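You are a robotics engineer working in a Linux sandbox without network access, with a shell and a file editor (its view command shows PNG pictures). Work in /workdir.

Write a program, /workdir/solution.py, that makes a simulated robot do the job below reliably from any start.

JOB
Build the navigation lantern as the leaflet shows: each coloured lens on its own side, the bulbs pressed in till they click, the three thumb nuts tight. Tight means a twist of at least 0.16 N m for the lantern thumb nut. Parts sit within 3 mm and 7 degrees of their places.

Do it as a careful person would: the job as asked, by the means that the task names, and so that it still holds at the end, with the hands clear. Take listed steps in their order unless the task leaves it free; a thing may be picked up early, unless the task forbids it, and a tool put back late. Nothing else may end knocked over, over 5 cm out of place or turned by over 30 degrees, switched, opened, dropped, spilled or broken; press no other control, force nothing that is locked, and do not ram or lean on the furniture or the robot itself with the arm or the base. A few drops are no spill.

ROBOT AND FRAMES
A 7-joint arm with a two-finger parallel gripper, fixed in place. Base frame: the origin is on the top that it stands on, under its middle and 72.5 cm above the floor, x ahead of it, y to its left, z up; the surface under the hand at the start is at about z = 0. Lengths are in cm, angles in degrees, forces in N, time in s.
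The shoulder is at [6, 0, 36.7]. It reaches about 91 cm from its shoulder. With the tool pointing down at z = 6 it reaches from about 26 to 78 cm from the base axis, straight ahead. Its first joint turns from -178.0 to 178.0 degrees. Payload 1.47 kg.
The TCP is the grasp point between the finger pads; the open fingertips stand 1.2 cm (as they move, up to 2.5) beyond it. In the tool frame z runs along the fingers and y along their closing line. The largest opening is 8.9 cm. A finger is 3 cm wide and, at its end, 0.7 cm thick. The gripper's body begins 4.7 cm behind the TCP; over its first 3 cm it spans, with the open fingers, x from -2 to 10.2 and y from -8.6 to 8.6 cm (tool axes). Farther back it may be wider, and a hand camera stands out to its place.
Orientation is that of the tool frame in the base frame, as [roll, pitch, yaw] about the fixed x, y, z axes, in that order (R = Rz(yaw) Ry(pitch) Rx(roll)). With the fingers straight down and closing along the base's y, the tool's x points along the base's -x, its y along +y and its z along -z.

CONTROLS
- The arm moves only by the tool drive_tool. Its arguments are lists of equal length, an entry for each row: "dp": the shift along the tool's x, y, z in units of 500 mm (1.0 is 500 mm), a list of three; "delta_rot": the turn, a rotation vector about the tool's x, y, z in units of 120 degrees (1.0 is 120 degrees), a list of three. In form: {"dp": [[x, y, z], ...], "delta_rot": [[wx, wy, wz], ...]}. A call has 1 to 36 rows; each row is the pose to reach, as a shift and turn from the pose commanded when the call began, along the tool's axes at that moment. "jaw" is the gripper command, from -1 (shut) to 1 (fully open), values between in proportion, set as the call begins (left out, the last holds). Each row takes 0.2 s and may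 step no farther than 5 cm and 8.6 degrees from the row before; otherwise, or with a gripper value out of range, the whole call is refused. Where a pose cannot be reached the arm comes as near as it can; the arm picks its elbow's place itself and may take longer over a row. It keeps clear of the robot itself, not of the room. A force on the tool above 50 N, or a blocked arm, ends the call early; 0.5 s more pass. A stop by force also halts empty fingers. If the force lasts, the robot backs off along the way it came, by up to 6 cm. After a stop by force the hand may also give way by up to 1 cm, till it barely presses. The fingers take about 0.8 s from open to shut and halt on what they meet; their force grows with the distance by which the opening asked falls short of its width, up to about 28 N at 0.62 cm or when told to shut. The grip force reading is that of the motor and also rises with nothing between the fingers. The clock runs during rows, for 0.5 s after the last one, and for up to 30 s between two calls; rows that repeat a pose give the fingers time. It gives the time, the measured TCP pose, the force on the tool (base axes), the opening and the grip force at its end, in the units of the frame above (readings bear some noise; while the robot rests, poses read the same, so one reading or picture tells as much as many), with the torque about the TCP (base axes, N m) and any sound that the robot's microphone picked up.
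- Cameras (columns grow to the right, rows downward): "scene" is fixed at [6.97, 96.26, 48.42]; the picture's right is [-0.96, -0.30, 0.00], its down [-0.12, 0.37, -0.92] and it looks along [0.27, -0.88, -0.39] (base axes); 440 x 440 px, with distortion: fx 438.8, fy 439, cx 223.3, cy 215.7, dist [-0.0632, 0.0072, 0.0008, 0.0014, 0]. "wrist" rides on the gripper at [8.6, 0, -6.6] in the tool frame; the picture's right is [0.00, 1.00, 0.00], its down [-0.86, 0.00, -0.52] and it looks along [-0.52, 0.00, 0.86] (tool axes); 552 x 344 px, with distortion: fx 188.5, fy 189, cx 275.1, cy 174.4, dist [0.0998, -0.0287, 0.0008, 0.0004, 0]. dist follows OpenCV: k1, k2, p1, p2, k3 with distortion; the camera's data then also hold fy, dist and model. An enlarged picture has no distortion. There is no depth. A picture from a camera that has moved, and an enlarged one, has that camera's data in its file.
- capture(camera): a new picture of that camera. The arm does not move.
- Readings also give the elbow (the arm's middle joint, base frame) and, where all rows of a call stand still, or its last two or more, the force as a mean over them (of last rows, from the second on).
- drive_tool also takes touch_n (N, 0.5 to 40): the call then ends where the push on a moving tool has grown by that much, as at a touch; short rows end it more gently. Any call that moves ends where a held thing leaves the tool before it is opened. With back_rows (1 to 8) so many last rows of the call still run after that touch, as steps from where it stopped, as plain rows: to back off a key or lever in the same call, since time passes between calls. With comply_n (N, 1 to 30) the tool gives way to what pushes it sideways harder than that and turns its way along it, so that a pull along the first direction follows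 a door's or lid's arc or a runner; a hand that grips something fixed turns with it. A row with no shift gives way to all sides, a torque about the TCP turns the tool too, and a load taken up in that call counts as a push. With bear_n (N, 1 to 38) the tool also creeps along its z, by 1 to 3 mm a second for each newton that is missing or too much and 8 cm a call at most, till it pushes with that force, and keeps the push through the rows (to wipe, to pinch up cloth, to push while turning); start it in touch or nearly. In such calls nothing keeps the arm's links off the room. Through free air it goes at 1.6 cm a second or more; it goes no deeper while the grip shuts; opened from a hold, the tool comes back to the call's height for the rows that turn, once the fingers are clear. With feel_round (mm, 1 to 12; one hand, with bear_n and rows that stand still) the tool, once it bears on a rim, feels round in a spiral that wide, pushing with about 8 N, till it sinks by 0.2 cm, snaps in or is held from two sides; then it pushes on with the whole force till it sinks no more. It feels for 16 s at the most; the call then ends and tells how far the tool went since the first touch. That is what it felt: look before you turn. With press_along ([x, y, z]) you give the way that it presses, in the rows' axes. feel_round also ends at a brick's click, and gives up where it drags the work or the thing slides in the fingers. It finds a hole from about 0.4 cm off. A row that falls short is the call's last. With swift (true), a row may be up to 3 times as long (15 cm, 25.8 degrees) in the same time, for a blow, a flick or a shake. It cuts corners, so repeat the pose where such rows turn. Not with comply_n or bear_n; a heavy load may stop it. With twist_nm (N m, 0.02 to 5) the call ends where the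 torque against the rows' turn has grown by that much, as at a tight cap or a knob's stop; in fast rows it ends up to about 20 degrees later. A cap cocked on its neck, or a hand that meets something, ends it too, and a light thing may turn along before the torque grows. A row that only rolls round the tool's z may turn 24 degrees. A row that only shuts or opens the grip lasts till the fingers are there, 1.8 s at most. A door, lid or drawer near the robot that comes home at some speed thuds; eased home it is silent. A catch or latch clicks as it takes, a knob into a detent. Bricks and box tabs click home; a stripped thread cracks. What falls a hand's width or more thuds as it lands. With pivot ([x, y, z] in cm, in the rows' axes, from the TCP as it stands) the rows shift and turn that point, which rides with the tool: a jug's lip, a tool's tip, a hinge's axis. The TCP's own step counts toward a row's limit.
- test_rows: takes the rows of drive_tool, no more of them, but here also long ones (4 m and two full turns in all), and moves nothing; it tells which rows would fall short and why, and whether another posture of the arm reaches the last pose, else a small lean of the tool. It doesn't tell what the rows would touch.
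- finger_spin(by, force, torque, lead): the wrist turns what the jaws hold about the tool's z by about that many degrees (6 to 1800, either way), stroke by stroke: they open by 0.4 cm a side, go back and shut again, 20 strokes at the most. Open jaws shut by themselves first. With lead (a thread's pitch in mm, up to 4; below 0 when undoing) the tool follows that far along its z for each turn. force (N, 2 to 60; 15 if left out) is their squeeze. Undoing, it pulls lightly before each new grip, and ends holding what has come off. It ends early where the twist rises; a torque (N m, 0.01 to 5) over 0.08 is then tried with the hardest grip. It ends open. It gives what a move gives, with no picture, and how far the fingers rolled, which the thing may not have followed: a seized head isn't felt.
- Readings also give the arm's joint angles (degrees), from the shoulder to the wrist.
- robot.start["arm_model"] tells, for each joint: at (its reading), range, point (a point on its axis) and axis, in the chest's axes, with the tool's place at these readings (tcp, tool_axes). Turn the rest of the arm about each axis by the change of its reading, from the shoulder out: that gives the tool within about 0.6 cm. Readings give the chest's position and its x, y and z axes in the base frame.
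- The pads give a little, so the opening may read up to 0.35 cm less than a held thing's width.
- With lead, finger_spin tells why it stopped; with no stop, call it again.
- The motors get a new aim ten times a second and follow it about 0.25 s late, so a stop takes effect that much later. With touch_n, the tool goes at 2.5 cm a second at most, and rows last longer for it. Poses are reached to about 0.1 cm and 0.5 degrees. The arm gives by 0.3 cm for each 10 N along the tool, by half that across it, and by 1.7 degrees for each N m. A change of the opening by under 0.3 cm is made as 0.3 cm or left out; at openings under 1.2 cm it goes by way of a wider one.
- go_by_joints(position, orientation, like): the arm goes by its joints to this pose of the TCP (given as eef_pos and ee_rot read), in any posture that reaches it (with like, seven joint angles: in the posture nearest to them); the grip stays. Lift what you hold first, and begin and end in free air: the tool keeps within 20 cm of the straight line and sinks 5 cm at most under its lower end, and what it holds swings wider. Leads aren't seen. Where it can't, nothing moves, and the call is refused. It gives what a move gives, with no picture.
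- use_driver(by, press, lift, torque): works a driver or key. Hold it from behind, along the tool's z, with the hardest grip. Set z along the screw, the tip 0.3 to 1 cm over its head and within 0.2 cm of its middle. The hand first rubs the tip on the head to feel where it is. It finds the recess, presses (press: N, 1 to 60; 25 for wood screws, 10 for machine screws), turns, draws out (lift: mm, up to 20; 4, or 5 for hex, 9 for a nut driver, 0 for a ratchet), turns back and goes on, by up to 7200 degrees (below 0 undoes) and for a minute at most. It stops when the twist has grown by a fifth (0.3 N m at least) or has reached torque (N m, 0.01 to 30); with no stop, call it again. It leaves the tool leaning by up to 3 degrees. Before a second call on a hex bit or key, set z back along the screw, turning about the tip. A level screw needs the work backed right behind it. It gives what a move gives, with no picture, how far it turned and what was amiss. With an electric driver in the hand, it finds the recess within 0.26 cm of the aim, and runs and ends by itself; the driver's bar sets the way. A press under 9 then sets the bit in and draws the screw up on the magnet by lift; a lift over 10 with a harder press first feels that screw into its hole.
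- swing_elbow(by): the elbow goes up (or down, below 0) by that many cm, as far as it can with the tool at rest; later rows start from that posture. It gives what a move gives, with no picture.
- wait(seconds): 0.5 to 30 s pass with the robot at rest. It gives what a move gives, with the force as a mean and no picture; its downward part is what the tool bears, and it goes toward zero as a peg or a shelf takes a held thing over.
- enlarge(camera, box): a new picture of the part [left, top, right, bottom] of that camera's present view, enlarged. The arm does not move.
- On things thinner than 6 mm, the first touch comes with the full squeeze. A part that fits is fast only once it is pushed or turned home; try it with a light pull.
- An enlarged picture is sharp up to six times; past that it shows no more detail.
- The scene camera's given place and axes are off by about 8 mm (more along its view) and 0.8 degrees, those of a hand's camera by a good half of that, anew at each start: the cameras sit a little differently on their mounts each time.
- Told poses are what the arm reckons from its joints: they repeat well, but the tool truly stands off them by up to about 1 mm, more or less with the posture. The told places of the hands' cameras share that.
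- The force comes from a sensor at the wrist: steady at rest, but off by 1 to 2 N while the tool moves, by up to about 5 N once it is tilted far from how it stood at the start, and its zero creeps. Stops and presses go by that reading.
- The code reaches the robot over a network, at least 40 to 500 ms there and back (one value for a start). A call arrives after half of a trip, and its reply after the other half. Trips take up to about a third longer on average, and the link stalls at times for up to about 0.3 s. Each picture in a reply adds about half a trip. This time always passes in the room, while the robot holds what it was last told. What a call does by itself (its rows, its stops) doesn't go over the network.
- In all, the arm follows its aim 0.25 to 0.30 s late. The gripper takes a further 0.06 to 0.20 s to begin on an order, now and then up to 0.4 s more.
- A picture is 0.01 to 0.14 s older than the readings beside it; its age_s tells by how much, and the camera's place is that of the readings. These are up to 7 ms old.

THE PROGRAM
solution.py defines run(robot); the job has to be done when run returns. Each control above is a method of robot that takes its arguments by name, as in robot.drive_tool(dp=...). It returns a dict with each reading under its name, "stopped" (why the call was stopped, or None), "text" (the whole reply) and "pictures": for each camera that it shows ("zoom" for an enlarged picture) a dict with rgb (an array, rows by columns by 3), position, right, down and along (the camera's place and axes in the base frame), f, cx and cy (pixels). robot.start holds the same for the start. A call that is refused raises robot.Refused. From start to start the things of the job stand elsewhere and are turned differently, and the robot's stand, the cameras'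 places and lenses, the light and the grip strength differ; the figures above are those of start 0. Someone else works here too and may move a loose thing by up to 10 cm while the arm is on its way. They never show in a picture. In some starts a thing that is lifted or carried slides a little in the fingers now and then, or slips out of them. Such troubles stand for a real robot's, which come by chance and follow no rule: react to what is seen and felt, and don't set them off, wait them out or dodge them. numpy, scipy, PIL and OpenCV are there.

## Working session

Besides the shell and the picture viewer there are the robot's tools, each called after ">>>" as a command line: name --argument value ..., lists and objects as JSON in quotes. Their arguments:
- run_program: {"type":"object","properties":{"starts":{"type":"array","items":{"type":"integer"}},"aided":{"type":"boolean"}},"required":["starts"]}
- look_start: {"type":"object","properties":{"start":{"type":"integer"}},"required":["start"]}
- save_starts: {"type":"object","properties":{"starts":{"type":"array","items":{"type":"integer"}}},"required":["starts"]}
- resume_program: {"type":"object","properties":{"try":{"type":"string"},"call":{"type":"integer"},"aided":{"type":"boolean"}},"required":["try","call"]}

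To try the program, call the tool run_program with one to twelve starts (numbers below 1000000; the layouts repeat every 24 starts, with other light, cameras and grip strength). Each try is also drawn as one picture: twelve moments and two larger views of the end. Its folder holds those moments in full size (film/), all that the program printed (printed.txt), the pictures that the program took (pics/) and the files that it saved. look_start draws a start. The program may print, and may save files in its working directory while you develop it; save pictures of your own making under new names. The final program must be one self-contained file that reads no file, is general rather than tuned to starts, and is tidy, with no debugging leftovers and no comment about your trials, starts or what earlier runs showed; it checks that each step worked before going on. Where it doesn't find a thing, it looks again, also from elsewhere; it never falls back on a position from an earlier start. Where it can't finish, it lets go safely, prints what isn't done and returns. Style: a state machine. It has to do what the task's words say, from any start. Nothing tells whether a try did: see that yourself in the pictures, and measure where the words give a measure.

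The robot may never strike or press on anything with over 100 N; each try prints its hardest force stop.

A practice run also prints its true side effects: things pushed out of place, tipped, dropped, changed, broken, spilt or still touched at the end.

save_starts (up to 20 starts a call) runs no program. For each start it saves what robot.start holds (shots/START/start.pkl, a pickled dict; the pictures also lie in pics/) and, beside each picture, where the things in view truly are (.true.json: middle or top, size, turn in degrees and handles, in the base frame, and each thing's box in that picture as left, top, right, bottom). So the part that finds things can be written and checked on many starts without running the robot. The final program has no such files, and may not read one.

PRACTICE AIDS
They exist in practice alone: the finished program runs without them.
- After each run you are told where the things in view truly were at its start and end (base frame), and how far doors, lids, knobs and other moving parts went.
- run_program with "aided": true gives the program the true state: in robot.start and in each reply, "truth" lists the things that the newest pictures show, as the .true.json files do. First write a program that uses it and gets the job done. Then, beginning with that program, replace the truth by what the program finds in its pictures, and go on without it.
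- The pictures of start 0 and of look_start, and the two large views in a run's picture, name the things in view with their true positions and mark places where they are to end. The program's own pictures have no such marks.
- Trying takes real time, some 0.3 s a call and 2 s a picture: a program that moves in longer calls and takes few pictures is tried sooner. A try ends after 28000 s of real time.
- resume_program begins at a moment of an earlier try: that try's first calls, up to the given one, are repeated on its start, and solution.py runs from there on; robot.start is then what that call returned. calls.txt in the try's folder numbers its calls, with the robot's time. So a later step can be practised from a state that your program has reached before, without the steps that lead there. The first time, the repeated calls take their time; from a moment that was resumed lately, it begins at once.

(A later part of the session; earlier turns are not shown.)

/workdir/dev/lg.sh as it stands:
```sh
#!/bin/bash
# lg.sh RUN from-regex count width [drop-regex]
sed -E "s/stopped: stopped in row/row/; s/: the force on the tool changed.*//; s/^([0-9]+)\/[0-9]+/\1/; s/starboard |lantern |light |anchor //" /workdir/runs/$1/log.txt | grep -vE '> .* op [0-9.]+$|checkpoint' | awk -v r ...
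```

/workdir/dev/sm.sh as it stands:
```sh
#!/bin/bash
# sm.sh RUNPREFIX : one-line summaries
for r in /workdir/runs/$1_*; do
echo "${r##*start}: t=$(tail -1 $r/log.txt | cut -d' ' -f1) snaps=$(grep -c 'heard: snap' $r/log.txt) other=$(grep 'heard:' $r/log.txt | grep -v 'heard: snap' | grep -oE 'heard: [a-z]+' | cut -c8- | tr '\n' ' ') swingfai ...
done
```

>>> run_program --starts '[72,73,74,75,76,77,78,80,81,83,86,92]'

```text
start 72: the program ran to its end; ended at 1694 s after 809 calls; force stops 0; side effects: none; picture: runs/036_start72/film.png
truly, at the start (base frame, cm): lantern base middle [32.4, 7.0, 7.5], turned 88.0 degrees; red port lens middle [20.5, 23.0, 3.2], turned -90.0 degrees; light screen middle [20.5, -10.5, 3.1], turned -90.0 degrees; white stern lens middle [26.6, 25.5, 3.2], turned 85.0 degrees; light screen middle [20.5, -18.5, 3.1], turned -90.0 degrees; green starboard lens middle [20.5, 36.5, 3.2], turned -90.0 degrees; light screen middle [20.5, -26.5, 3.1], turned -90.0 degrees; middle deck middle [39.3, -15.4, 2.6], turned -90.0 degrees; round anchor lens middle [40.0, 21.6, 3.2], turned 105.0 degrees; lantern top middle [37.6, 43.0, 2.6], turned 38.0 degrees; lantern bulb middle [31.8, -4.1, 0.8], turned 63.0 degrees; lantern bulb middle [28.8, -17.2, 1.7], turned -39.0 degrees; lantern bulb middle [26.5, -21.5, 2.7], turned -90.0 degrees; lantern bulb middle [31.5, -35.5, 0.8], turned 12.0 degrees; lantern thumb nut middle [38.0, -24.9, 1.7], turned 97.0 degrees; lantern thumb nut middle [33.3, -31.0, 1.7], turned -25.0 degrees
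truly, at the end (base frame, cm): lantern base middle [32.3, 6.9, 7.5], turned 88.0 degrees; light screen middle [31.3, 4.4, 5.6], turned 65.0 degrees; white stern lens middle [28.2, 7.1, 5.6], turned 88.0 degrees; green starboard lens middle [34.8, 3.1, 5.6], turned -148.0 degrees; middle deck middle [32.4, 7.0, 8.8], turned 88.0 degrees; round anchor lens middle [32.3, 7.0, 10.6], turned 64.0 degrees; lantern top middle [32.4, 7.1, 14.1], turned 88.0 degrees; lantern thumb nut middle [30.4, 12.0, 14.1], turned -33.0 degrees; lantern thumb nut middle [37.7, 6.8, 14.1], turned -176.0 degrees; lantern thumb nut middle [30.1, 2.0, 14.1], turned 18.0 degrees; lens board middle [31.5, 30.0, 0.8], turned -90.0 degrees; leaflet middle [59.4, 7.2, 13.3], turned -90.0 degrees; bulb board middle [31.5, -19.0, 1.1], turned -90.0 degrees
The lantern is built and its three nuts are tight.

start 73: the program ran to its end; ended at 1848 s after 1041 calls; force stops 0; side effects: none; picture: runs/036_start73/film.png
truly, at the start (base frame, cm): lantern base middle [38.9, -24.3, 7.5], turned 97.0 degrees; red port lens middle [19.0, -6.8, 3.2], turned -89.0 degrees; light screen middle [20.5, -40.5, 3.1], turned -90.0 degrees; white stern lens middle [23.2, 3.4, 3.2], turned -94.0 degrees; light screen middle [20.5, -48.5, 3.1], turned -90.0 degrees; green starboard lens middle [18.7, 6.7, 3.2], turned -89.0 degrees; light screen middle [20.5, -56.5, 3.1], turned -90.0 degrees; middle deck middle [35.8, -41.5, 2.6], turned 0.0 degrees; round anchor lens middle [40.5, -9.4, 3.2], turned 43.0 degrees; lantern top middle [37.8, 11.1, 2.9], turned 67.0 degrees; lantern bulb middle [46.7, -39.1, 1.3], turned 28.0 degrees; lantern bulb middle [37.0, -50.9, 1.7], turned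 49.0 degrees; lantern bulb middle [42.6, -64.9, 0.8], turned -84.0 degrees; lantern bulb middle [30.8, -66.7, 0.8], turned -1.0 degrees; lantern thumb nut middle [38.7, -55.4, 1.7], turned -154.0 degrees; lantern thumb nut middle [40.0, -61.3, 1.7], turned 166.0 degrees
truly, at the end (base frame, cm): lantern base middle [38.9, -24.3, 7.5], turned 97.0 degrees; white stern lens middle [34.8, -24.8, 5.6], turned 96.0 degrees; green starboard lens middle [41.9, -27.8, 5.6], turned -139.0 degrees; middle deck middle [39.0, -24.4, 8.8], turned 97.0 degrees; round anchor lens middle [38.9, -24.3, 10.6], turned 71.0 degrees; lantern top middle [39.0, -24.4, 14.1], turned 97.0 degrees; lantern thumb nut middle [44.2, -23.6, 14.1], turned 37.0 degrees; lantern thumb nut middle [36.2, -19.6, 14.1], turned -17.0 degrees; lantern thumb nut middle [37.5, -29.5, 14.1], turned -140.0 degrees; leaflet middle [60.1, -25.5, 13.3], turned -89.0 degrees; lens board middle [29.9, 0.4, 0.8], turned -89.0 degrees; bulb board middle [31.5, -49.0, 1.1], turned -90.0 degrees
The lantern is built and its three nuts are tight.

start 74: the program ran to its end; ended at 1448 s after 958 calls; force stops 0; side effects: none; picture: runs/036_start74/film.png
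truly, at the start (base frame, cm): lantern base middle [30.6, 7.0, 7.5], turned -88.0 degrees; red port lens middle [19.9, 25.4, 3.2], turned -96.0 degrees; light screen middle [20.5, -10.5, 3.1], turned -90.0 degrees; white stern lens middle [29.2, 32.5, 3.2], turned 50.0 degrees; light screen middle [20.5, -18.5, 3.1], turned -90.0 degrees; green starboard lens middle [21.2, 38.8, 3.2], turned -96.0 degrees; light screen middle [20.5, -26.5, 3.1], turned -90.0 degrees; middle deck middle [37.1, -14.9, 2.6], turned -179.0 degrees; round anchor lens middle [41.2, 22.1, 3.2], turned -152.0 degrees; lantern top middle [46.3, 40.8, 2.2], turned 32.0 degrees; lantern bulb middle [37.9, -25.3, 1.7], turned 160.0 degrees; lantern bulb middle [45.0, -26.2, 1.7], turned 23.0 degrees; lantern bulb middle [26.5, -21.5, 2.7], turned -90.0 degrees; lantern bulb middle [31.8, -30.1, 1.7], turned 148.0 degrees; lantern thumb nut middle [32.5, -24.5, 1.7], turned -90.0 degrees; lantern thumb nut middle [40.6, -31.4, 1.7], turned 103.0 degrees
truly, at the end (base frame, cm): lantern base middle [30.5, 7.0, 7.5], turned -88.0 degrees; red port lens middle [28.2, 3.0, 5.7], turned 149.0 degrees; white stern lens middle [34.7, 7.1, 5.7], turned -88.0 degrees; middle deck middle [30.4, 7.0, 8.9], turned -88.0 degrees; round anchor lens middle [30.4, 6.9, 10.7], turned -133.0 degrees; lantern top middle [30.5, 6.9, 14.2], turned -88.0 degrees; lantern thumb nut middle [32.8, 2.1, 14.2], turned 39.0 degrees; lantern thumb nut middle [25.1, 6.8, 14.7], turned -148.0 degrees; lantern thumb nut middle [32.4, 12.0, 14.3], turned 107.0 degrees; leaflet middle [59.4, 0.9, 13.3], turned -87.0 degrees; bulb board middle [31.5, -19.0, 1.1], turned -90.0 degrees; lens board middle [31.5, 31.3, 0.8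], turned -96.0 degrees
Giving up: no way to turn a nut. Not done: tightening the nuts.

start 75: the program ran to its end; ended at 954 s after 612 calls; force stops 0; side effects: none; picture: runs/036_start75/film.png
truly, at the start (base frame, cm): lantern base middle [31.2, 5.3, 7.5], turned -11.0 degrees; red port lens middle [20.5, 23.0, 3.2], turned -90.0 degrees; light screen middle [20.5, -10.5, 3.1], turned -90.0 degrees; white stern lens middle [30.0, 30.9, 3.2], turned 81.0 degrees; light screen middle [20.5, -18.5, 3.1], turned -90.0 degrees; green starboard lens middle [20.5, 36.5, 3.2], turned -90.0 degrees; light screen middle [20.5, -26.5, 3.1], turned -90.0 degrees; middle deck middle [38.3, -13.2, 2.6], turned -90.0 degrees; round anchor lens middle [38.9, 23.8, 3.2], turned -141.0 degrees; lantern top middle [43.4, 43.2, 2.4], turned -114.0 degrees; lantern bulb middle [40.9, -24.7, 1.7], turned -24.0 degrees; lantern bulb middle [35.1, -33.4, 1.2], turned -125.0 degrees; lantern bulb middle [26.5, -21.5, 2.7], turned -90.0 degrees; lantern bulb middle [31.8, -34.6, 0.8], turned 19.0 degrees; lantern thumb nut middle [32.5, -24.5, 1.7], turned -90.0 degrees; lantern thumb nut middle [39.9, -29.7, 1.7], turned 13.0 degrees
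truly, at the end (base frame, cm): lantern base middle [31.2, 5.3, 7.5], turned -11.0 degrees; red port lens middle [20.5, 23.0, 3.2], turned -90.0 degrees; light screen middle [25.5, 35.8, 3.1], turned -109.0 degrees; white stern lens middle [30.0, 30.9, 3.2], turned 81.0 degrees; light screen middle [34.0, 5.9, 5.6], turned 11.0 degrees; green starboard lens middle [20.5, 36.5, 3.2], turned -90.0 degrees; light screen middle [30.6, 2.5, 5.6], turned 79.0 degrees; middle deck middle [38.2, -13.2, 2.6], turned -90.0 degrees; round anchor lens middle [38.9, 23.8, 3.2], turned -141.0 degrees; lantern top middle [43.4, 43.2, 2.4], turned -114.0 degrees; lantern bulb middle [31.7, 8.0, 5.2], turned -7.0 degrees; lantern bulb middle [35.1, -33.5, 1.2], turned -127.0 degrees; lantern bulb middle [33.2, 3.3, 5.2], turned 18.0 degrees; lantern bulb middle [28.6, 4.2, 5.2], turned 119.0 degrees; lantern thumb nut middle [32.4, -24.5, 1.7], turned -90.0 degrees; lens board middle [31.5, 30.0, 0.8], turned -90.0 degrees
Giving up: the light screen met something over its seat. Not done: light screen, light screen, green starboard lens, white stern lens, red port lens, middle deck, bulb, round anchor lens, lantern top, thumb nut, thumb nut, thumb nut, tightening the nuts.

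start 76: the program ran to its end; ended at 1538 s after 762 calls; force stops 0; side effects: none; picture: runs/036_start76/film.png
truly, at the start (base frame, cm): lantern base middle [35.5, 5.6, 7.5], turned 89.0 degrees; red port lens middle [19.8, 23.3, 3.2], turned -92.0 degrees; light screen middle [20.5, -10.5, 3.1], turned -90.0 degrees; white stern lens middle [25.9, 23.6, 3.2], turned -92.0 degrees; light screen middle [20.5, -18.5, 3.1], turned -90.0 degrees; green starboard lens middle [20.3, 36.8, 3.2], turned -92.0 degrees; light screen middle [20.5, -26.5, 3.1], turned -90.0 degrees; middle deck middle [38.3, -13.2, 2.6], turned -90.0 degrees; round anchor lens middle [41.0, 23.5, 3.2], turned 73.0 degrees; lantern top middle [35.7, 39.9, 2.9], turned -78.0 degrees; lantern bulb middle [26.5, -9.5, 2.7], turned -90.0 degrees; lantern bulb middle [24.3, -6.1, 1.7], turned 0.0 degrees; lantern bulb middle [35.2, -28.4, 1.7], turned 143.0 degrees; lantern bulb middle [26.5, -27.5, 2.7], turned -90.0 degrees; lantern thumb nut middle [35.3, -24.0, 1.7], turned 7.0 degrees; lantern thumb nut middle [35.9, -33.5, 1.2], turned 177.0 degrees
truly, at the end (base frame, cm): lantern base middle [35.5, 5.6, 7.5], turned 89.0 degrees; red port lens middle [38.1, 9.4, 5.6], turned -34.0 degrees; white stern lens middle [31.4, 5.7, 5.6], turned 89.0 degrees; middle deck middle [35.5, 5.5, 8.8], turned 89.0 degrees; round anchor lens middle [35.4, 5.5, 10.6], turned 36.0 degrees; lantern top middle [35.5, 5.6, 14.1], turned 89.0 degrees; lantern thumb nut middle [33.5, 10.6, 14.1], turned 168.0 degrees; lantern thumb nut middle [33.4, 0.6, 14.1], turned 127.0 degrees; lantern thumb nut middle [40.9, 5.5, 14.1], turned 34.0 degrees; leaflet middle [59.1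, 8.9, 13.3], turned -92.0 degrees; bulb board middle [31.4, -19.0, 1.1], turned -90.0 degrees; lens board middle [31.1, 29.9, 0.8], turned -92.0 degrees
The lantern is built and its three nuts are tight.

start 77: the program ran to its end; ended at 1974 s after 964 calls; force stops 0; side effects: none; picture: runs/036_start77/film.png
truly, at the start (base frame, cm): lantern base middle [30.6, -29.2, 7.5], turned -93.0 degrees; red port lens middle [20.5, -12.0, 3.2], turned -90.0 degrees; light screen middle [20.5, -45.5, 3.1], turned -90.0 degrees; white stern lens middle [26.6, -11.5, 3.2], turned -90.0 degrees; light screen middle [20.5, -53.5, 3.1], turned -90.0 degrees; green starboard lens middle [20.5, 1.5, 3.2], turned -90.0 degrees; light screen middle [20.5, -61.5, 3.1], turned -90.0 degrees; middle deck middle [37.2, -47.1, 2.6], turned -14.0 degrees; round anchor lens middle [43.4, -15.5, 3.2], turned -22.0 degrees; lantern top middle [33.0, 8.5, 2.5], turned -118.0 degrees; lantern bulb middle [32.6, -64.1, 1.7], turned 142.0 degrees; lantern bulb middle [25.8, -37.8, 0.8], turned -91.0 degrees; lantern bulb middle [39.2, -58.0, 1.7], turned 140.0 degrees; lantern bulb middle [31.7, -68.7, 0.8], turned 16.0 degrees; lantern thumb nut middle [34.8, -58.3, 1.7], turned 29.0 degrees; lantern thumb nut middle [37.4, -66.5, 1.7], turned 109.0 degrees
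truly, at the end (base frame, cm): lantern base middle [30.6, -29.2, 7.5], turned -93.0 degrees; red port lens middle [27.9, -32.9, 5.6], turned 144.0 degrees; white stern lens middle [34.8, -29.3, 5.6], turned -92.0 degrees; middle deck middle [30.5, -29.1, 8.8], turned -93.0 degrees; round anchor lens middle [30.5, -29.1, 10.6], turned -43.0 degrees; lantern top middle [30.6, -29.2, 14.1], turned -93.0 degrees; lantern thumb nut middle [25.2, -29.0, 14.1], turned -133.0 degrees; lantern thumb nut middle [32.4, -34.3, 14.1], turned -78.0 degrees; lantern thumb nut middle [32.9, -24.3, 14.1], turned 143.0 degrees; leaflet middle [59.4, -27.7, 13.3], turned -88.0 degrees; lens board middle [31.5, -5.0, 0.8], turned -90.0 degrees; bulb board middle [31.5, -54.0, 1.1], turned -90.0 degrees
The lantern is built and its three nuts are tight.

start 78: the program ran to its end; ended at 1524 s after 783 calls; force stops 0; side effects: none; picture: runs/036_start78/film.png
truly, at the start (base frame, cm): lantern base middle [36.3, -31.3, 7.5], turned 177.0 degrees; red port lens middle [52.6, -20.1, 3.2], turned -176.0 degrees; light screen middle [19.5, -20.5, 3.1], turned 180.0 degrees; white stern lens middle [52.2, -32.2, 3.2], turned 162.0 degrees; light screen middle [11.5, -20.5, 3.1], turned 180.0 degrees; green starboard lens middle [66.1, -19.0, 3.2], turned -176.0 degrees; light screen middle [3.5, -20.5, 3.1], turned 180.0 degrees; middle deck middle [16.8, -38.3, 2.6], turned 180.0 degrees; round anchor lens middle [55.9, -43.7, 3.2], turned -102.0 degrees; lantern top middle [73.6, -30.3, 2.5], turned 96.0 degrees; lantern bulb middle [22.6, -23.5, 1.7], turned -168.0 degrees; lantern bulb middle [-1.9, -42.8, 1.7], turned -57.0 degrees; lantern bulb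 middle [8.5, -26.5, 2.7], turned 180.0 degrees; lantern bulb middle [-6.1, -25.8, 0.8], turned 0.0 degrees; lantern thumb nut middle [5.5, -36.3, 1.7], turned -58.0 degrees; lantern thumb nut middle [6.3, -46.3, 1.1], turned -10.0 degrees
truly, at the end (base frame, cm): lantern base middle [36.3, -31.3, 7.5], turned 177.0 degrees; red port lens middle [32.6, -28.6, 5.6], turned 53.0 degrees; white stern lens middle [36.1, -35.5, 5.6], turned 177.0 degrees; green starboard lens middle [40.3, -29.1, 5.6], turned -59.0 degrees; middle deck middle [36.2, -31.2, 8.8], turned 177.0 degrees; round anchor lens middle [36.3, -31.3, 10.6], turned -123.0 degrees; lantern top middle [36.3, -31.4, 14.1], turned 177.0 degrees; lantern thumb nut middle [31.2, -33.1, 14.1], turned 148.0 degrees; lantern thumb nut middle [41.1, -33.7, 14.1], turned 41.0 degrees; lantern thumb nut middle [36.6, -25.9, 14.1], turned -125.0 degrees; leaflet middle [34.6, -59.4, 13.3], turned 179.0 degrees; bulb board middle [11.0, -31.5, 1.1], turned -180.0 degrees; lens board middle [60.4, -30.5, 0.8], turned -176.0 degrees
The lantern is built and its three nuts are tight.

start 80: the program ran to its end; ended at 3923 s after 3114 calls; force stops 3, the hardest at 71 N; side effects: none; picture: runs/036_start80/film.png
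truly, at the start (base frame, cm): lantern base middle [46.0, 4.3, 7.5], turned -135.0 degrees; red port lens middle [53.7, 24.7, 3.2], turned -138.0 degrees; light screen middle [28.3, -0.7, 3.1], turned -135.0 degrees; white stern lens middle [58.2, 20.5, 3.2], turned -138.0 degrees; light screen middle [22.6, -6.4, 3.1], turned -135.0 degrees; green starboard lens middle [63.7, 33.8, 3.2], turned -138.0 degrees; light screen middle [17.0, -12.0, 3.1], turned -135.0 degrees; middle deck middle [38.4, -19.9, 2.6], turned 39.0 degrees; round anchor lens middle [65.2, 6.0, 3.2], turned -13.0 degrees; lantern top middle [74.9, 25.2, 2.9], turned -24.0 degrees; lantern bulb middle [44.6, -9.1, 1.3], turned 100.0 degrees; lantern bulb middle [33.8, -7.2, 1.7], turned -22.0 degrees; lantern bulb middle [14.8, -23.8, 0.8], turned -67.0 degrees; lantern thumb nut middle [25.5, -29.5, 1.1], turned -134.0 degrees; lantern thumb nut middle [30.9, -27.1, 1.7], turned 87.0 degrees
truly, at the end (base frame, cm): lantern base middle [46.0, 4.3, 7.5], turned -135.0 degrees; red port lens middle [53.7, 24.7, 3.2], turned -138.0 degrees; light screen middle [44.0, 6.3, 5.6], turned 135.0 degrees; white stern lens middle [58.2, 20.5, 3.2], turned -138.0 degrees; light screen middle [44.9, 1.8, 5.6], turned -112.0 degrees; green starboard lens middle [63.7, 33.8, 3.2], turned -138.0 degrees; light screen middle [48.5, 5.4, 5.6], turned 22.0 degrees; middle deck middle [36.0, -15.8, 2.6], turned 47.0 degrees; round anchor lens middle [65.2, 6.0, 3.2], turned -13.0 degrees; lantern top middle [74.9, 25.2, 2.9], turned -24.0 degrees; lantern bulb middle [46.5, 7.0, 5.2], turned -166.0 degrees; lantern bulb middle [14.8, -23.8, 0.8], turned -67.0 degrees; lantern thumb nut middle [33.8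, -30.1, 0.8], turned 22.0 degrees; lantern thumb nut middle [26.0, -28.8, 0.8], turned -126.0 degrees; lantern thumb nut middle [30.0, -24.3, 1.7], turned 91.0 degrees
Giving up: real time cap. Not done: light screen, green starboard lens, white stern lens, red port lens, middle deck, bulb, round anchor lens, lantern top, thumb nut, thumb nut, thumb nut, tightening the nuts.

start 81: the program ran to its end; ended at 906 s after 583 calls; force stops 0; side effects: none; picture: runs/036_start81/film.png
truly, at the start (base frame, cm): lantern base middle [38.8, 14.7, 7.5], turned -5.0 degrees; red port lens middle [21.6, 32.5, 3.2], turned -85.0 degrees; light screen middle [20.5, -0.5, 3.1], turned -90.0 degrees; white stern lens middle [27.6, 33.6, 3.2], turned -85.0 degrees; light screen middle [20.5, -8.5, 3.1], turned -90.0 degrees; green starboard lens middle [20.4, 45.9, 3.2], turned -85.0 degrees; light screen middle [20.5, -16.5, 3.1], turned -90.0 degrees; middle deck middle [38.3, -3.2, 2.6], turned -90.0 degrees; round anchor lens middle [41.8, 36.7, 3.2], turned 158.0 degrees; lantern top middle [34.4, 51.3, 2.9], turned 142.0 degrees; lantern bulb middle [29.4, -0.8, 1.7], turned -57.0 degrees; lantern bulb middle [33.3, -19.4, 1.7], turned 19.0 degrees; lantern bulb middle [39.1, -20.0, 1.7], turned -30.0 degrees; lantern bulb middle [26.5, -17.5, 2.7], turned -90.0 degrees; lantern thumb nut middle [34.6, -13.7, 1.7], turned 95.0 degrees; lantern thumb nut middle [44.2, -13.0, 1.7], turned 45.0 degrees
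truly, at the end (base frame, cm): lantern base middle [38.8, 14.7, 7.5], turned -5.0 degrees; red port lens middle [21.6, 32.5, 3.2], turned -85.0 degrees; white stern lens middle [27.6, 33.6, 3.2], turned -85.0 degrees; light screen middle [41.5, 15.5, 5.6], turned -162.0 degrees; green starboard lens middle [20.0, 45.8, 3.2], turned -86.0 degrees; light screen middle [38.6, 12.0, 5.6], turned 85.0 degrees; middle deck middle [38.2, -3.2, 2.6], turned -90.0 degrees; round anchor lens middle [41.8, 36.7, 3.2], turned 158.0 degrees; lantern top middle [34.4, 51.3, 2.9], turned 142.0 degrees; lantern bulb middle [36.4, 13.3, 5.2], turned 12.0 degrees; lantern bulb middle [39.1, 17.5, 5.2], turned 1.0 degrees; lantern bulb middle [23.8, 44.8, 1.7], turned -127.0 degrees; lantern bulb middle [41.0, 13.0, 5.2], turned -168.0 degrees
Giving up: no way to grasp the light screen. Not done: light screen, green starboard lens, white stern lens, red port lens, middle deck, bulb, round anchor lens, lantern top, thumb nut, thumb nut, thumb nut, tightening the nuts.

start 83: the program ran to its end; ended at 1902 s after 1199 calls; force stops 0; side effects: none; picture: runs/036_start83/film.png
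truly, at the start (base frame, cm): lantern base middle [29.2, -35.3, 7.5], turned -92.0 degrees; red port lens middle [20.5, -15.7, 3.2], turned -90.0 degrees; light screen middle [20.5, -50.5, 3.1], turned -90.0 degrees; white stern lens middle [36.0, -16.0, 3.2], turned 106.0 degrees; light screen middle [20.5, -58.5, 3.1], turned -90.0 degrees; green starboard lens middle [20.6, -2.2, 3.2], turned -90.0 degrees; light screen middle [20.5, -66.5, 3.1], turned -90.0 degrees; middle deck middle [38.3, -53.2, 2.6], turned -90.0 degrees; round anchor lens middle [44.1, -23.0, 2.8], turned 120.0 degrees; lantern top middle [36.4, 3.3, 2.8], turned -30.0 degrees; lantern bulb middle [56.0, -65.4, 0.8], turned 0.0 degrees; lantern bulb middle [26.5, -55.5, 2.7], turned -90.0 degrees; lantern bulb middle [26.5, -61.5, 2.7], turned -90.0 degrees; lantern bulb middle [29.1, -69.0, 1.7], turned -154.0 degrees; lantern thumb nut middle [32.5, -64.5, 1.7], turned -90.0 degrees; lantern thumb nut middle [36.9, -65.0, 1.7], turned 99.0 degrees
truly, at the end (base frame, cm): lantern base middle [29.2, -35.3, 7.5], turned -92.0 degrees; red port lens middle [26.5, -39.0, 5.6], turned 144.0 degrees; white stern lens middle [33.4, -35.5, 5.6], turned -92.0 degrees; middle deck middle [29.2, -35.2, 8.8], turned -93.0 degrees; round anchor lens middle [29.3, -35.2, 10.6], turned 123.0 degrees; lantern top middle [29.2, -35.3, 14.1], turned -93.0 degrees; lantern thumb nut middle [23.8, -35.1, 14.1], turned 166.0 degrees; lantern thumb nut middle [31.1, -40.4, 14.1], turned 99.0 degrees; lantern thumb nut middle [31.5, -30.4, 14.1], turned -4.0 degrees; bulb board middle [31.4, -58.9, 1.1], turned -90.0 degrees; lens board middle [31.8, -9.9, 0.8], turned -90.0 degrees; leaflet middle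 [59.7, -34.6, 13.3], turned -91.0 degrees
The lantern is built and its three nuts are tight.

start 86: the program ran to its end; ended at 2052 s after 841 calls; force stops 0; side effects: none; picture: runs/036_start86/film.png
truly, at the start (base frame, cm): lantern base middle [29.5, -24.5, 7.5], turned -90.0 degrees; red port lens middle [20.3, -7.7, 3.2], turned -87.0 degrees; light screen middle [20.5, -40.5, 3.1], turned -90.0 degrees; white stern lens middle [25.1, 8.5, 3.2], turned -101.0 degrees; light screen middle [20.5, -48.5, 3.1], turned -90.0 degrees; green starboard lens middle [19.7, 5.8, 3.2], turned -87.0 degrees; light screen middle [20.5, -56.5, 3.1], turned -90.0 degrees; middle deck middle [38.3, -43.2, 2.6], turned -90.0 degrees; round anchor lens middle [37.7, -9.8, 3.2], turned 142.0 degrees; lantern top middle [38.0, 6.9, 2.9], turned 63.0 degrees; lantern bulb middle [26.5, -39.5, 2.7], turned -90.0 degrees; lantern bulb middle [33.5, -63.0, 0.8], turned -98.0 degrees; lantern bulb middle [32.3, -68.4, 0.8], turned -118.0 degrees; lantern bulb middle [28.7, -63.1, 1.3], turned -56.0 degrees; lantern thumb nut middle [41.2, -61.1, 1.7], turned 78.0 degrees; lantern thumb nut middle [46.4, -58.1, 0.9], turned 81.0 degrees
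truly, at the end (base frame, cm): lantern base middle [29.5, -24.5, 7.5], turned -90.0 degrees; red port lens middle [27.0, -28.4, 5.6], turned 146.0 degrees; green starboard lens middle [26.9, -20.7, 5.6], turned 35.0 degrees; middle deck middle [29.5, -24.5, 8.8], turned -90.0 degrees; round anchor lens middle [29.6, -24.6, 10.6], turned -149.0 degrees; lantern top middle [29.3, -24.6, 14.1], turned -90.0 degrees; lantern thumb nut middle [31.5, -29.5, 14.1], turned 90.0 degrees; lantern thumb nut middle [31.5, -19.5, 14.1], turned 85.0 degrees; lantern thumb nut middle [24.1, -24.5, 14.0], turned 143.0 degrees; lens board middle [31.0, -0.2, 0.8], turned -87.0 degrees; bulb board middle [31.4, -49.0, 1.1], turned -90.0 degrees; leaflet middle [59.1, -24.7, 13.3], turned -88.0 degrees
The lantern is built and its three nuts are tight.

start 92: the program ran to its end; ended at 2168 s after 934 calls; force stops 0; side effects: none; picture: runs/036_start92/film.png
truly, at the start (base frame, cm): lantern base middle [25.4, -28.3, 7.5], turned -94.0 degrees; red port lens middle [15.5, -12.0, 3.2], turned -90.0 degrees; light screen middle [15.5, -45.5, 3.1], turned -90.0 degrees; white stern lens middle [32.8, -6.6, 3.2], turned -164.0 degrees; light screen middle [15.5, -53.5, 3.1], turned -90.0 degrees; green starboard lens middle [15.5, 1.5, 3.2], turned -90.0 degrees; light screen middle [15.5, -61.5, 3.1], turned -90.0 degrees; middle deck middle [31.0, -46.6, 2.6], turned 83.0 degrees; round anchor lens middle [21.6, -11.5, 3.2], turned -31.0 degrees; lantern top middle [31.6, 6.3, 2.9], turned 178.0 degrees; lantern bulb middle [21.5, -44.5, 2.7], turned -90.0 degrees; lantern bulb middle [45.7, -56.7, 0.8], turned 50.0 degrees; lantern bulb middle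 [33.0, -57.2, 1.7], turned -2.0 degrees; lantern bulb middle [23.9, -71.5, 0.8], turned 3.0 degrees; lantern thumb nut middle [35.8, -63.8, 1.7], turned -175.0 degrees; lantern thumb nut middle [31.2, -61.8, 1.7], turned -3.0 degrees
truly, at the end (base frame, cm): lantern base middle [25.4, -28.3, 7.5], turned -95.0 degrees; red port lens middle [22.6, -31.9, 5.6], turned 142.0 degrees; white stern lens middle [29.5, -28.6, 5.6], turned -95.0 degrees; middle deck middle [25.3, -28.3, 8.8], turned -94.0 degrees; round anchor lens middle [25.4, -28.3, 10.6], turned -53.0 degrees; lantern top middle [25.3, -28.4, 14.1], turned -95.0 degrees; lantern thumb nut middle [27.8, -23.5, 14.1], turned 92.0 degrees; lantern thumb nut middle [20.0, -27.9, 14.1], turned 105.0 degrees; lantern thumb nut middle [27.1, -33.4, 14.1], turned 135.0 degrees; leaflet middle [53.5, -21.1, 13.3], turned -87.0 degrees; lens board middle [26.5, -5.0, 0.8], turned -90.0 degrees; bulb board middle [26.5, -54.0, 1.1], turned -90.0 degrees
The lantern is built and its three nuts are tight.
```

```bash
cd /workdir; dev/sm.sh 036 300; dev/lg.sh 036_start75 'CHOOSE 4' 48 150 'swing True True|== |sight cups'
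```

```text
72: t=1691/3839 snaps=4 other= swingfail=4 unw=1 |  arm could not follow its way;
73: t=1845/4184 snaps=4 other= swingfail=2 unw=0 |  red port lens met something over i; bulb is not where it was;
74: t=1446/3060 snaps=4 other= swingfail=4 unw=1 |  arm could not follow its way;17x no way to turn a nut;
75: t=948/1786 snaps=3 other= swingfail=2 unw=0 |  screen does not sit right; screen has gone from its place; screen met something over its seat; screen cannot be made out in the f;13x screen met something over its seat;
76: t=1535/3672 snaps=4 other= swingfail=4 unw=1 |  arm could not follow its way;
77: t=1973/4138 snaps=4 other= swingfail=4 unw=0 |  bulb is not where it was; bulb has gone from its place; fingers did not get down to the wh;
78: t=1521/3832 snaps=4 other= swingfail=3 unw=0 |  round lens does not sit right;
80: t=3923/5954 snaps=3 other= swingfail=7 unw=1 |  screen is not in its seat;4x no way to grasp the screen; fingers did not get down to the sc;2x screen has gone from its place;2x no way to grasp the screen; screen has gone from its place; screen is not in the fingers;4x no sight of a screen;
81: t=901/1691 snaps=3 other= swingfail=2 unw=0 |  bulb has gone from its place; screen is not where it was;2x screen has gone from its place;14x no way to grasp the screen;
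83: t=1899/4325 snaps=4 other=thud  swingfail=4 unw=0 |  red port lens met something over i; red port lens is not in the finger; bulb has gone from its place;
86: t=2048/4194 snaps=4 other= swingfail=4 unw=2 |  arm could not follow its way;
92: t=2164/4324 snaps=4 other=thud  swingfail=6 unw=1 |  green lens did not come up; middle deck cannot be made out in; round lens is not where it was; round lens has gone from its place; top is not in the fingers;
408 #76 inspect screen (20.40 -18.51 0.86|h-90.1 t0.2) 0.81 [0.81 0.53]
412 refused [-97 -41 65 173 58 45 1] it found no way there; nothing moved
414 refused [-97 -41 65 173 58 45 1] it found no way there; nothing moved
416 refused [-97 -41 65 173 58 45 1] it found no way there; nothing moved
416 swing True False 65 off 19 [-97 -41 65 173 58 45 1]
417 travel [-76 -28 37 176 33 32 18] [-97 -41 65 173 58 45 1]
417 refused [-97 -41 65 173 58 45 1] it found no way there; nothing moved
417 swing True False 27 off 27 [-97 -41 65 173 58 45 1]
419 #77 last look screen (20.42 -18.57 0.89|h-90.0 t0.1) 0.87 [0.03 -0.06 -0.01]
423 closed 0.28 0.30 lean 0.06
425 #78 in hand screen (20.34 -18.49 5.37|h-90.1 t0.3) 0.85 0.86 0 [0.02 0.03 0.02] [-0.06 -0.21 -0.07]
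431 #79 in hand screen (33.73 5.89 16.53|h11.1 t0.4) 0.62 0.62 0 [0.01 0.01 0.01] [-0.26 0.18 0.06]
431 #80 sight sockets (31.09 5.29 -0.01|h-101.2 t0.0) 0.42 [0 0 0] [0 0 -0.06]
438 lower to 2.30 with 4 at 2.32 [0.2 0.1 -0.2]
438 #81 sight sockets (31.13 5.31 -0.01|h-101.2 t0.0) 0.38 [0.04 0.02 0] [0 0 0.02]
440 lower to 2.00 with 4 at 1.97 [0.6 0.1 -0.1]
441 lower to 0.80 with 3 at 0.70 [0.3 0.4 -0.3]
443    > [32.9 5.62 8.62] F [0.3 0.2 -0.2] op 0.28 row 2
443 lower to -0.15 with 3 at -0.04 [0.3 0.2 -0.2]
446 #82 check screen (33.80 5.83 3.39|h11.3 t0.0) 0.00 [0 0 0] 0.00
453 #83 inspect screen (34.86 4.65 3.09|h-82.5 t82.3) 0.59 [0.59 0.47 0.52]
453 SETBACK the screen does not sit right
460 #84 inspect screen (34.72 4.42 2.61|h-82.0 t80.3) 0.21 [0.12 0.21]
460 SETBACK the screen has gone from its place
470 #85 inspect screen (20.47 -10.47 0.82|h-89.7 t0.3) 0.75 [0.75 0.75]
480 #86 last look screen (20.48 -10.46 0.90|h-89.7 t0.2) 0.85 [0 0.01 0]
485 closed 0.28 0.30 lean 10.08
487 #87 in hand screen (20.50 -10.52 5.46|h-89.5 t0.6) 0.54 0.57 0 [-0.05 0 -0.03] [-0.17 -0.51 -0.19]
492 #88 in hand screen (33.92 5.95 16.46|h-168.7 t1.9) 0.51 0.60 1 [0.03 0.01 0.04] [-0.2 1.44 -0.13]
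492 #89 sight sockets (31.12 5.28 -0.01|h-101.2 t0.0) 0.40 [0.02 0 0] [0 0 -0.02]
498    > [34.1 5.83 13] F [0.4 0 0.4] op 0.28 row 20
498 lower to 2.30 with 4 at 4.27 [0.4 0 0.4]
498 SETBACK the screen met something over its seat
501 #90 in hand screen (33.68 5.72 12.23|h-168.9 t1.5) 0.03 0.03 0 [-0.02 0.02 -0.01] [-0.13 -0.19 0.1]
501 SETBACK the screen cannot be made out in the fingers
504 #91 in hand screen (33.78 5.74 16.69|h-168.6 t0.9) 0.58 0.60 0 [0.04 0 0.03] [-0.26 0.43 -0.2]
506 #92 in hand screen (33.70 5.72 16.52|h-168.7 t0.9) 0.48 0.49 0 [-0.03 0.01 -0.02] [-0.13 -0.38 -0.06]
506 #93 sight sockets (31.10 5.27 -0.00|h-101.2 t0.0) 0.44 [0.01 -0.02 0] [0 0 -0.01]
512    > [34.1 5.95 13] F [0.3 -0.2 1.1] op 0.28 row 20
512 lower to 2.30 with 4 at 4.29 [0.3 -0.2 1.1]
512 SETBACK the screen met something over its seat
521 #94 follow plate (31.07 5.39 0.08|h-101.3 t0.0) 0.72 0.73
521 #95 in hand screen (31.84 1.82 25.93|h105.7 t42.1) 0.47 0.55 1 [-0.04 0 -0.05] [-0.47 -1.97 -0.5]
527 #96 in hand screen (20.41 -26.73 5.42|h89.7 t1.4) 0.56 0.57 0 [-0.05 0 -0.04] [0.01 -0.58 0.01]
530 lower to 2.00 with 4 at 1.96 [0.7 -0.1 -0.3]
530 #98 in hand screen (20.41 -26.73 2.87|h89.7 t0.5) 0.47 0.47 0 [0 0 0] [0.06 -0.01 0.01]
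532 lower to 1.70 with 4 at 1.62 [0.5 0.4 -0.5]
534 lower to 0.50 with 3 at 0.46 [0.6 0 -0.3]
```

```bash
cd /workdir; OMP_NUM_THREADS=1 python3 dev/ov.py 036_start75 81 82 83 84 90 93
```

```text
(no output)
```

View /workdir/pics/v.png

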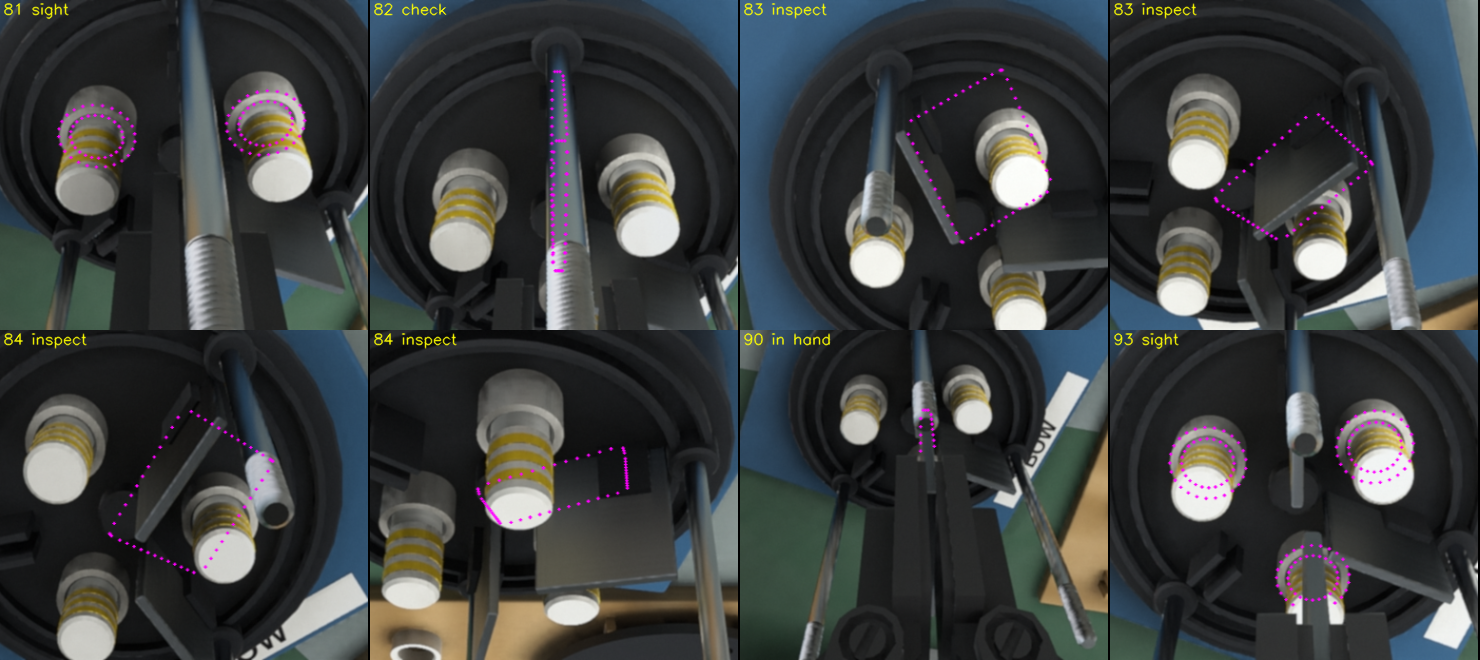

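```bash
cd /workdir; grep -h "inspect light screen (.* 3\.[3-6][0-9]|" runs/03[26]_*/log.txt | grep -oE '\[.*\]' | tr '\n' ' '; echo; grep -n "SETBACK" -m1 -B14 runs/036_start80/log.txt | grep -vE "swing True True|== " | cut -c1-150; echo; dev/lg.sh 036_start81 'CHOOSE 5' 36 150 'swing True True|== |sight cups|refused'
```

```text
[0 0.57 0.62] [0.38 0.54 0.59] [0 0.59 0.64] [0 0.45 0.5] [0 0.48 0.53] [0.19 0.6 0.66] [0.51 0.51 0.58] [0.01 0.51 0.55] [0 0.57 0.61] [0.55 0.54 0.59] [0.54 0.53 0.58] [0 0.55 0.59] [0.59 0.57 0.61] [0 0.38 0.44] [0.03 0.52] [0.49 0.19] [0.48 0.26] [0.45 0.59 0.63] [0.22 0.52 0.58] [0.06 0.48 0.53] 
332-574/1193 #122 in hand light screen (48.62 5.15 16.48|h22.8 t0.1) 0.80 0.80 0 [-0.01 -0.02 0.01] [-0.09 -0.33 -0.09]
333-574/1194 #123 sight sockets (46.11 4.18 0.02|h135.1 t0.0) 0.40 [0.11 -0.01 0] [0 0 0.04]
334-580/1205 lower to 2.30 with 4 at 2.30 [0 0.2 0.3]
335-580/1206 #124 in hand light screen (48.50 5.18 5.69|h22.1 t0.1) 0.81 0.81 0 [0 -0.02 0.01] [-0.11 -0.3 0.07]
336-580/1207 #125 sight sockets (46.10 4.15 0.02|h135.0 t0.0) 0.20 [0.1 -0.05 0] [0 0 -0.05]
337-581/1208 lower to 2.00 with 4 at 2.07 [0 0.2 0.5]
338-582/1210 lower to 0.80 with 3 at 0.86 [0.1 -0.1 0.2]
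339-584/1213    > [48.9 5.48 8.79] F [-0.1 0 1] op 0.28 stopped: stopped in row 2: the force on the tool changed by  stopped in row 2: the force on th
340-584/1213 lower to -0.15 with 3 at 0.04 [-0.1 0 1]
342-586/1218 #126 check light screen (48.59 5.21 3.46|h20.8 t2.8) 0.47 [0.04 -0.05 0.04] 0.23
345-591/1226 #127 inspect light screen (48.54 5.31 3.38|h22.5 t0.7) 0.44 [0 0.38 0.44]
346:591/1226 SETBACK the light screen is not in its seat

532 #105 inspect screen (55.73 -48.27 0.01|h179.6 t93.2) 0.46 [0 0.46]
567 #106 last look screen (55.80 -44.27 0.21|h-0.4 t86.8) 0.15 [0.03 -0.3 0]
567 SETBACK the screen is not where it was
575 #107 inspect screen (55.62 -43.97 -0.31|h0.8 t83.6) 0.14 [0 0.14]
575 SETBACK the screen has gone from its place
581 #108 examine screen (76.56 -24.74 0.14|h-132.0 t45.7) 0.51
581 #109 examine screen (56.44 -23.99 0.37|h131.7 t104.7) 0.55
581 #110 examine screen (52.13 -47.36 0.41|h-90.1 t103.9) 0.71
581 #111 examine screen (56.01 -45.52 0.59|h-0.1 t89.7) 0.73
581 #112 examine screen (38.21 -45.49 -0.08|h0.4 t89.2) 0.71
581 #113 examine screen (44.34 -45.58 0.55|h-2.3 t95.6) 0.69
581 #114 examine screen (56.47 -38.35 0.68|h109.8 t35.0) 0.42
595 #115 inspect screen (57.27 -50.26 1.31|h179.3 t98.1) 0.46 [0.46 0.19]
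603 #116 inspect screen (48.71 -48.29 0.51|h-179.4 t97.5) 0.51 [0.51 0]
612 #117 inspect screen (37.35 -49.80 1.26|h-177.6 t98.4) 0.43 [0.43 0.39]
620 #118 inspect screen (44.24 -48.65 1.75|h90.5 t77.8) 0.28 [0.28 0.19]
627 #119 inspect screen (59.68 -24.97 -0.07|h-140.2 t89.2) 0.00 [0 0]
634 #120 inspect screen (76.91 -23.51 1.58|h-179.8 t90.4) 0.46 [0.46 0.12]
641 #121 examine bulb (27.98 -19.24 3.71|h-38.6 t132.0) 0.59
641 #122 examine bulb (27.13 -13.65 4.02|h-86.5 t137.1) 0.79
641 #123 examine screen (17.54 -17.71 1.11|h92.1 t36.8) 0.40
641 #124 examine screen (17.58 -6.80 1.12|h90.3 t36.2) 0.48
641 #125 examine screen (20.27 -0.30 0.61|h-89.5 t1.6) 0.58
641 #126 examine screen (9.25 -8.88 -0.06|h-52.0 t91.3) 0.25
641 #127 examine screen (2.37 -9.05 -0.01|h-87.2 t86.7) 0.43
641 #128 examine screen (7.29 -8.76 0.10|h-65.3 t68.1) 0.36
641 #129 examine screen (-12.25 -11.83 0.23|h177.7 t89.0) 0.75
641 #130 examine screen (20.30 -0.37 0.66|h-89.6 t1.9) 0.59
641 #131 examine screen (28.06 28.95 1.12|h64.5 t8.7) 0.65
641 #132 examine screen (-15.23 -19.32 -0.15|h16.7 t13.4) 0.56
661 #133 inspect screen (-12.36 -11.74 0.22|h178.5 t87.6) 0.11 [0 0.11]
670 #134 inspect screen (27.61 28.77 1.23|h63.6 t12.8) 0.34 [0.3 0.34]
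678 #135 inspect screen (20.43 -0.64 0.86|h-89.7 t0.6) 0.53 [0.53 0.53]
683 #136 inspect screen (20.44 -0.62 0.90|h-89.9 t0.8) 0.51 [0.51 0.51]
691 #137 inspect screen (-19.28 -18.72 -0.23|h90.6 t76.8) 0.49 [0.49 0.13]
699 #138 examine screen (-12.23 46.76 0.30|h-179.2 t90.4) 0.59
```

```bash
cd /workdir; grep -E "(examine|inspect) light screen" runs/036_start81/log.txt | head -16 | cut -c1-100 | sed 's/light screen//'; echo; dev/lg.sh 036_start81 '^699' 200 110 'swing|== |sight cups|refused|examine|travel' | head -24; OMP_NUM_THREADS=1 python3 dev/ov.py 036_start81 105 111 112 125 129 135
```

```text
77/257 #33 examine  (20.41 -16.68 0.37|h89.4 t2.0) 0.75
77/263 #34 examine  (20.54 -8.67 0.29|h-89.7 t3.6) 0.77
77/268 #35 examine  (20.68 -0.87 0.70|h-88.8 t4.9) 0.74
77/273 #36 examine  (55.66 -43.95 0.15|h0.1 t90.8) 0.84
446/911 #89 inspect  (20.49 -16.65 0.90|h89.7 t0.1) 0.76 [0.76 0.76]
482/973 #97 inspect  (20.43 -8.65 0.87|h-90.1 t0.4) 0.63 [0.63 0.63]
523/1047 #104 inspect  (41.55 15.39 3.38|h-162.2 t0.1) 0.63 [0.45 0.59 0.63]
532/1058 #105 inspect  (55.73 -48.27 0.01|h179.6 t93.2) 0.46 [0 0.46]
575/1196 #107 inspect  (55.62 -43.97 -0.31|h0.8 t83.6) 0.14 [0 0.14]
581/1209 #108 examine  (76.56 -24.74 0.14|h-132.0 t45.7) 0.51
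581/1211 #109 examine  (56.44 -23.99 0.37|h131.7 t104.7) 0.55
581/1214 #110 examine  (52.13 -47.36 0.41|h-90.1 t103.9) 0.71
581/1217 #111 examine  (56.01 -45.52 0.59|h-0.1 t89.7) 0.73
581/1220 #112 examine  (38.21 -45.49 -0.08|h0.4 t89.2) 0.71
581/1222 #113 examine  (44.34 -45.58 0.55|h-2.3 t95.6) 0.69
581/1224 #114 examine  (56.47 -38.35 0.68|h109.8 t35.0) 0.42

710 #142 inspect screen (-12.39 64.95 0.86|h-90.0 t102.1) 0.45 [0.45 0.35]
710 SETBACK the screen has gone from its place
737 #150 inspect screen (-7.53 75.86 0.08|h179.3 t88.9) 0.51 [0.5 0.51]
737 SETBACK no way to grasp the screen
751 #151 inspect screen (-4.49 77.69 0.26|h-88.9 t84.4) 0.66 [0.66 0.49]
751 SETBACK no way to grasp the screen
763 #152 inspect screen (-5.31 77.74 -0.11|h-89.2 t84.9) 0.68 [0.68 0.24]
763 SETBACK no way to grasp the screen
775 #153 inspect screen (-10.17 77.67 0.30|h90.3 t94.6) 0.49 [0.49 0.15]
775 SETBACK no way to grasp the screen
789 #154 inspect screen (-6.27 77.73 -0.11|h-89.5 t84.5) 0.67 [0.66 0.67]
789 SETBACK no way to grasp the screen
801 #155 inspect screen (-6.63 77.72 -0.06|h-89.2 t84.9) 0.68 [0.68 0.68]
801 SETBACK no way to grasp the screen
813 #156 inspect screen (-6.92 77.72 -0.11|h-89.0 t85.3) 0.71 [0.68 0.71]
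813 SETBACK no way to grasp the screen
825 #157 inspect screen (-7.14 77.72 -0.08|h-89.0 t85.2) 0.70 [0.48 0.7]
825 SETBACK no way to grasp the screen
838 #158 inspect screen (-7.29 77.70 0.02|h-89.4 t84.7) 0.65 [0.63 0.65]
838 SETBACK no way to grasp the screen
850 #159 inspect screen (-7.34 77.72 0.03|h-89.4 t85.5) 0.66 [0.48 0.66]
850 SETBACK no way to grasp the screen
864 #160 inspect screen (-7.35 77.69 0.07|h-89.6 t84.5) 0.64 [0.59 0.64]
864 SETBACK no way to grasp the screen
```

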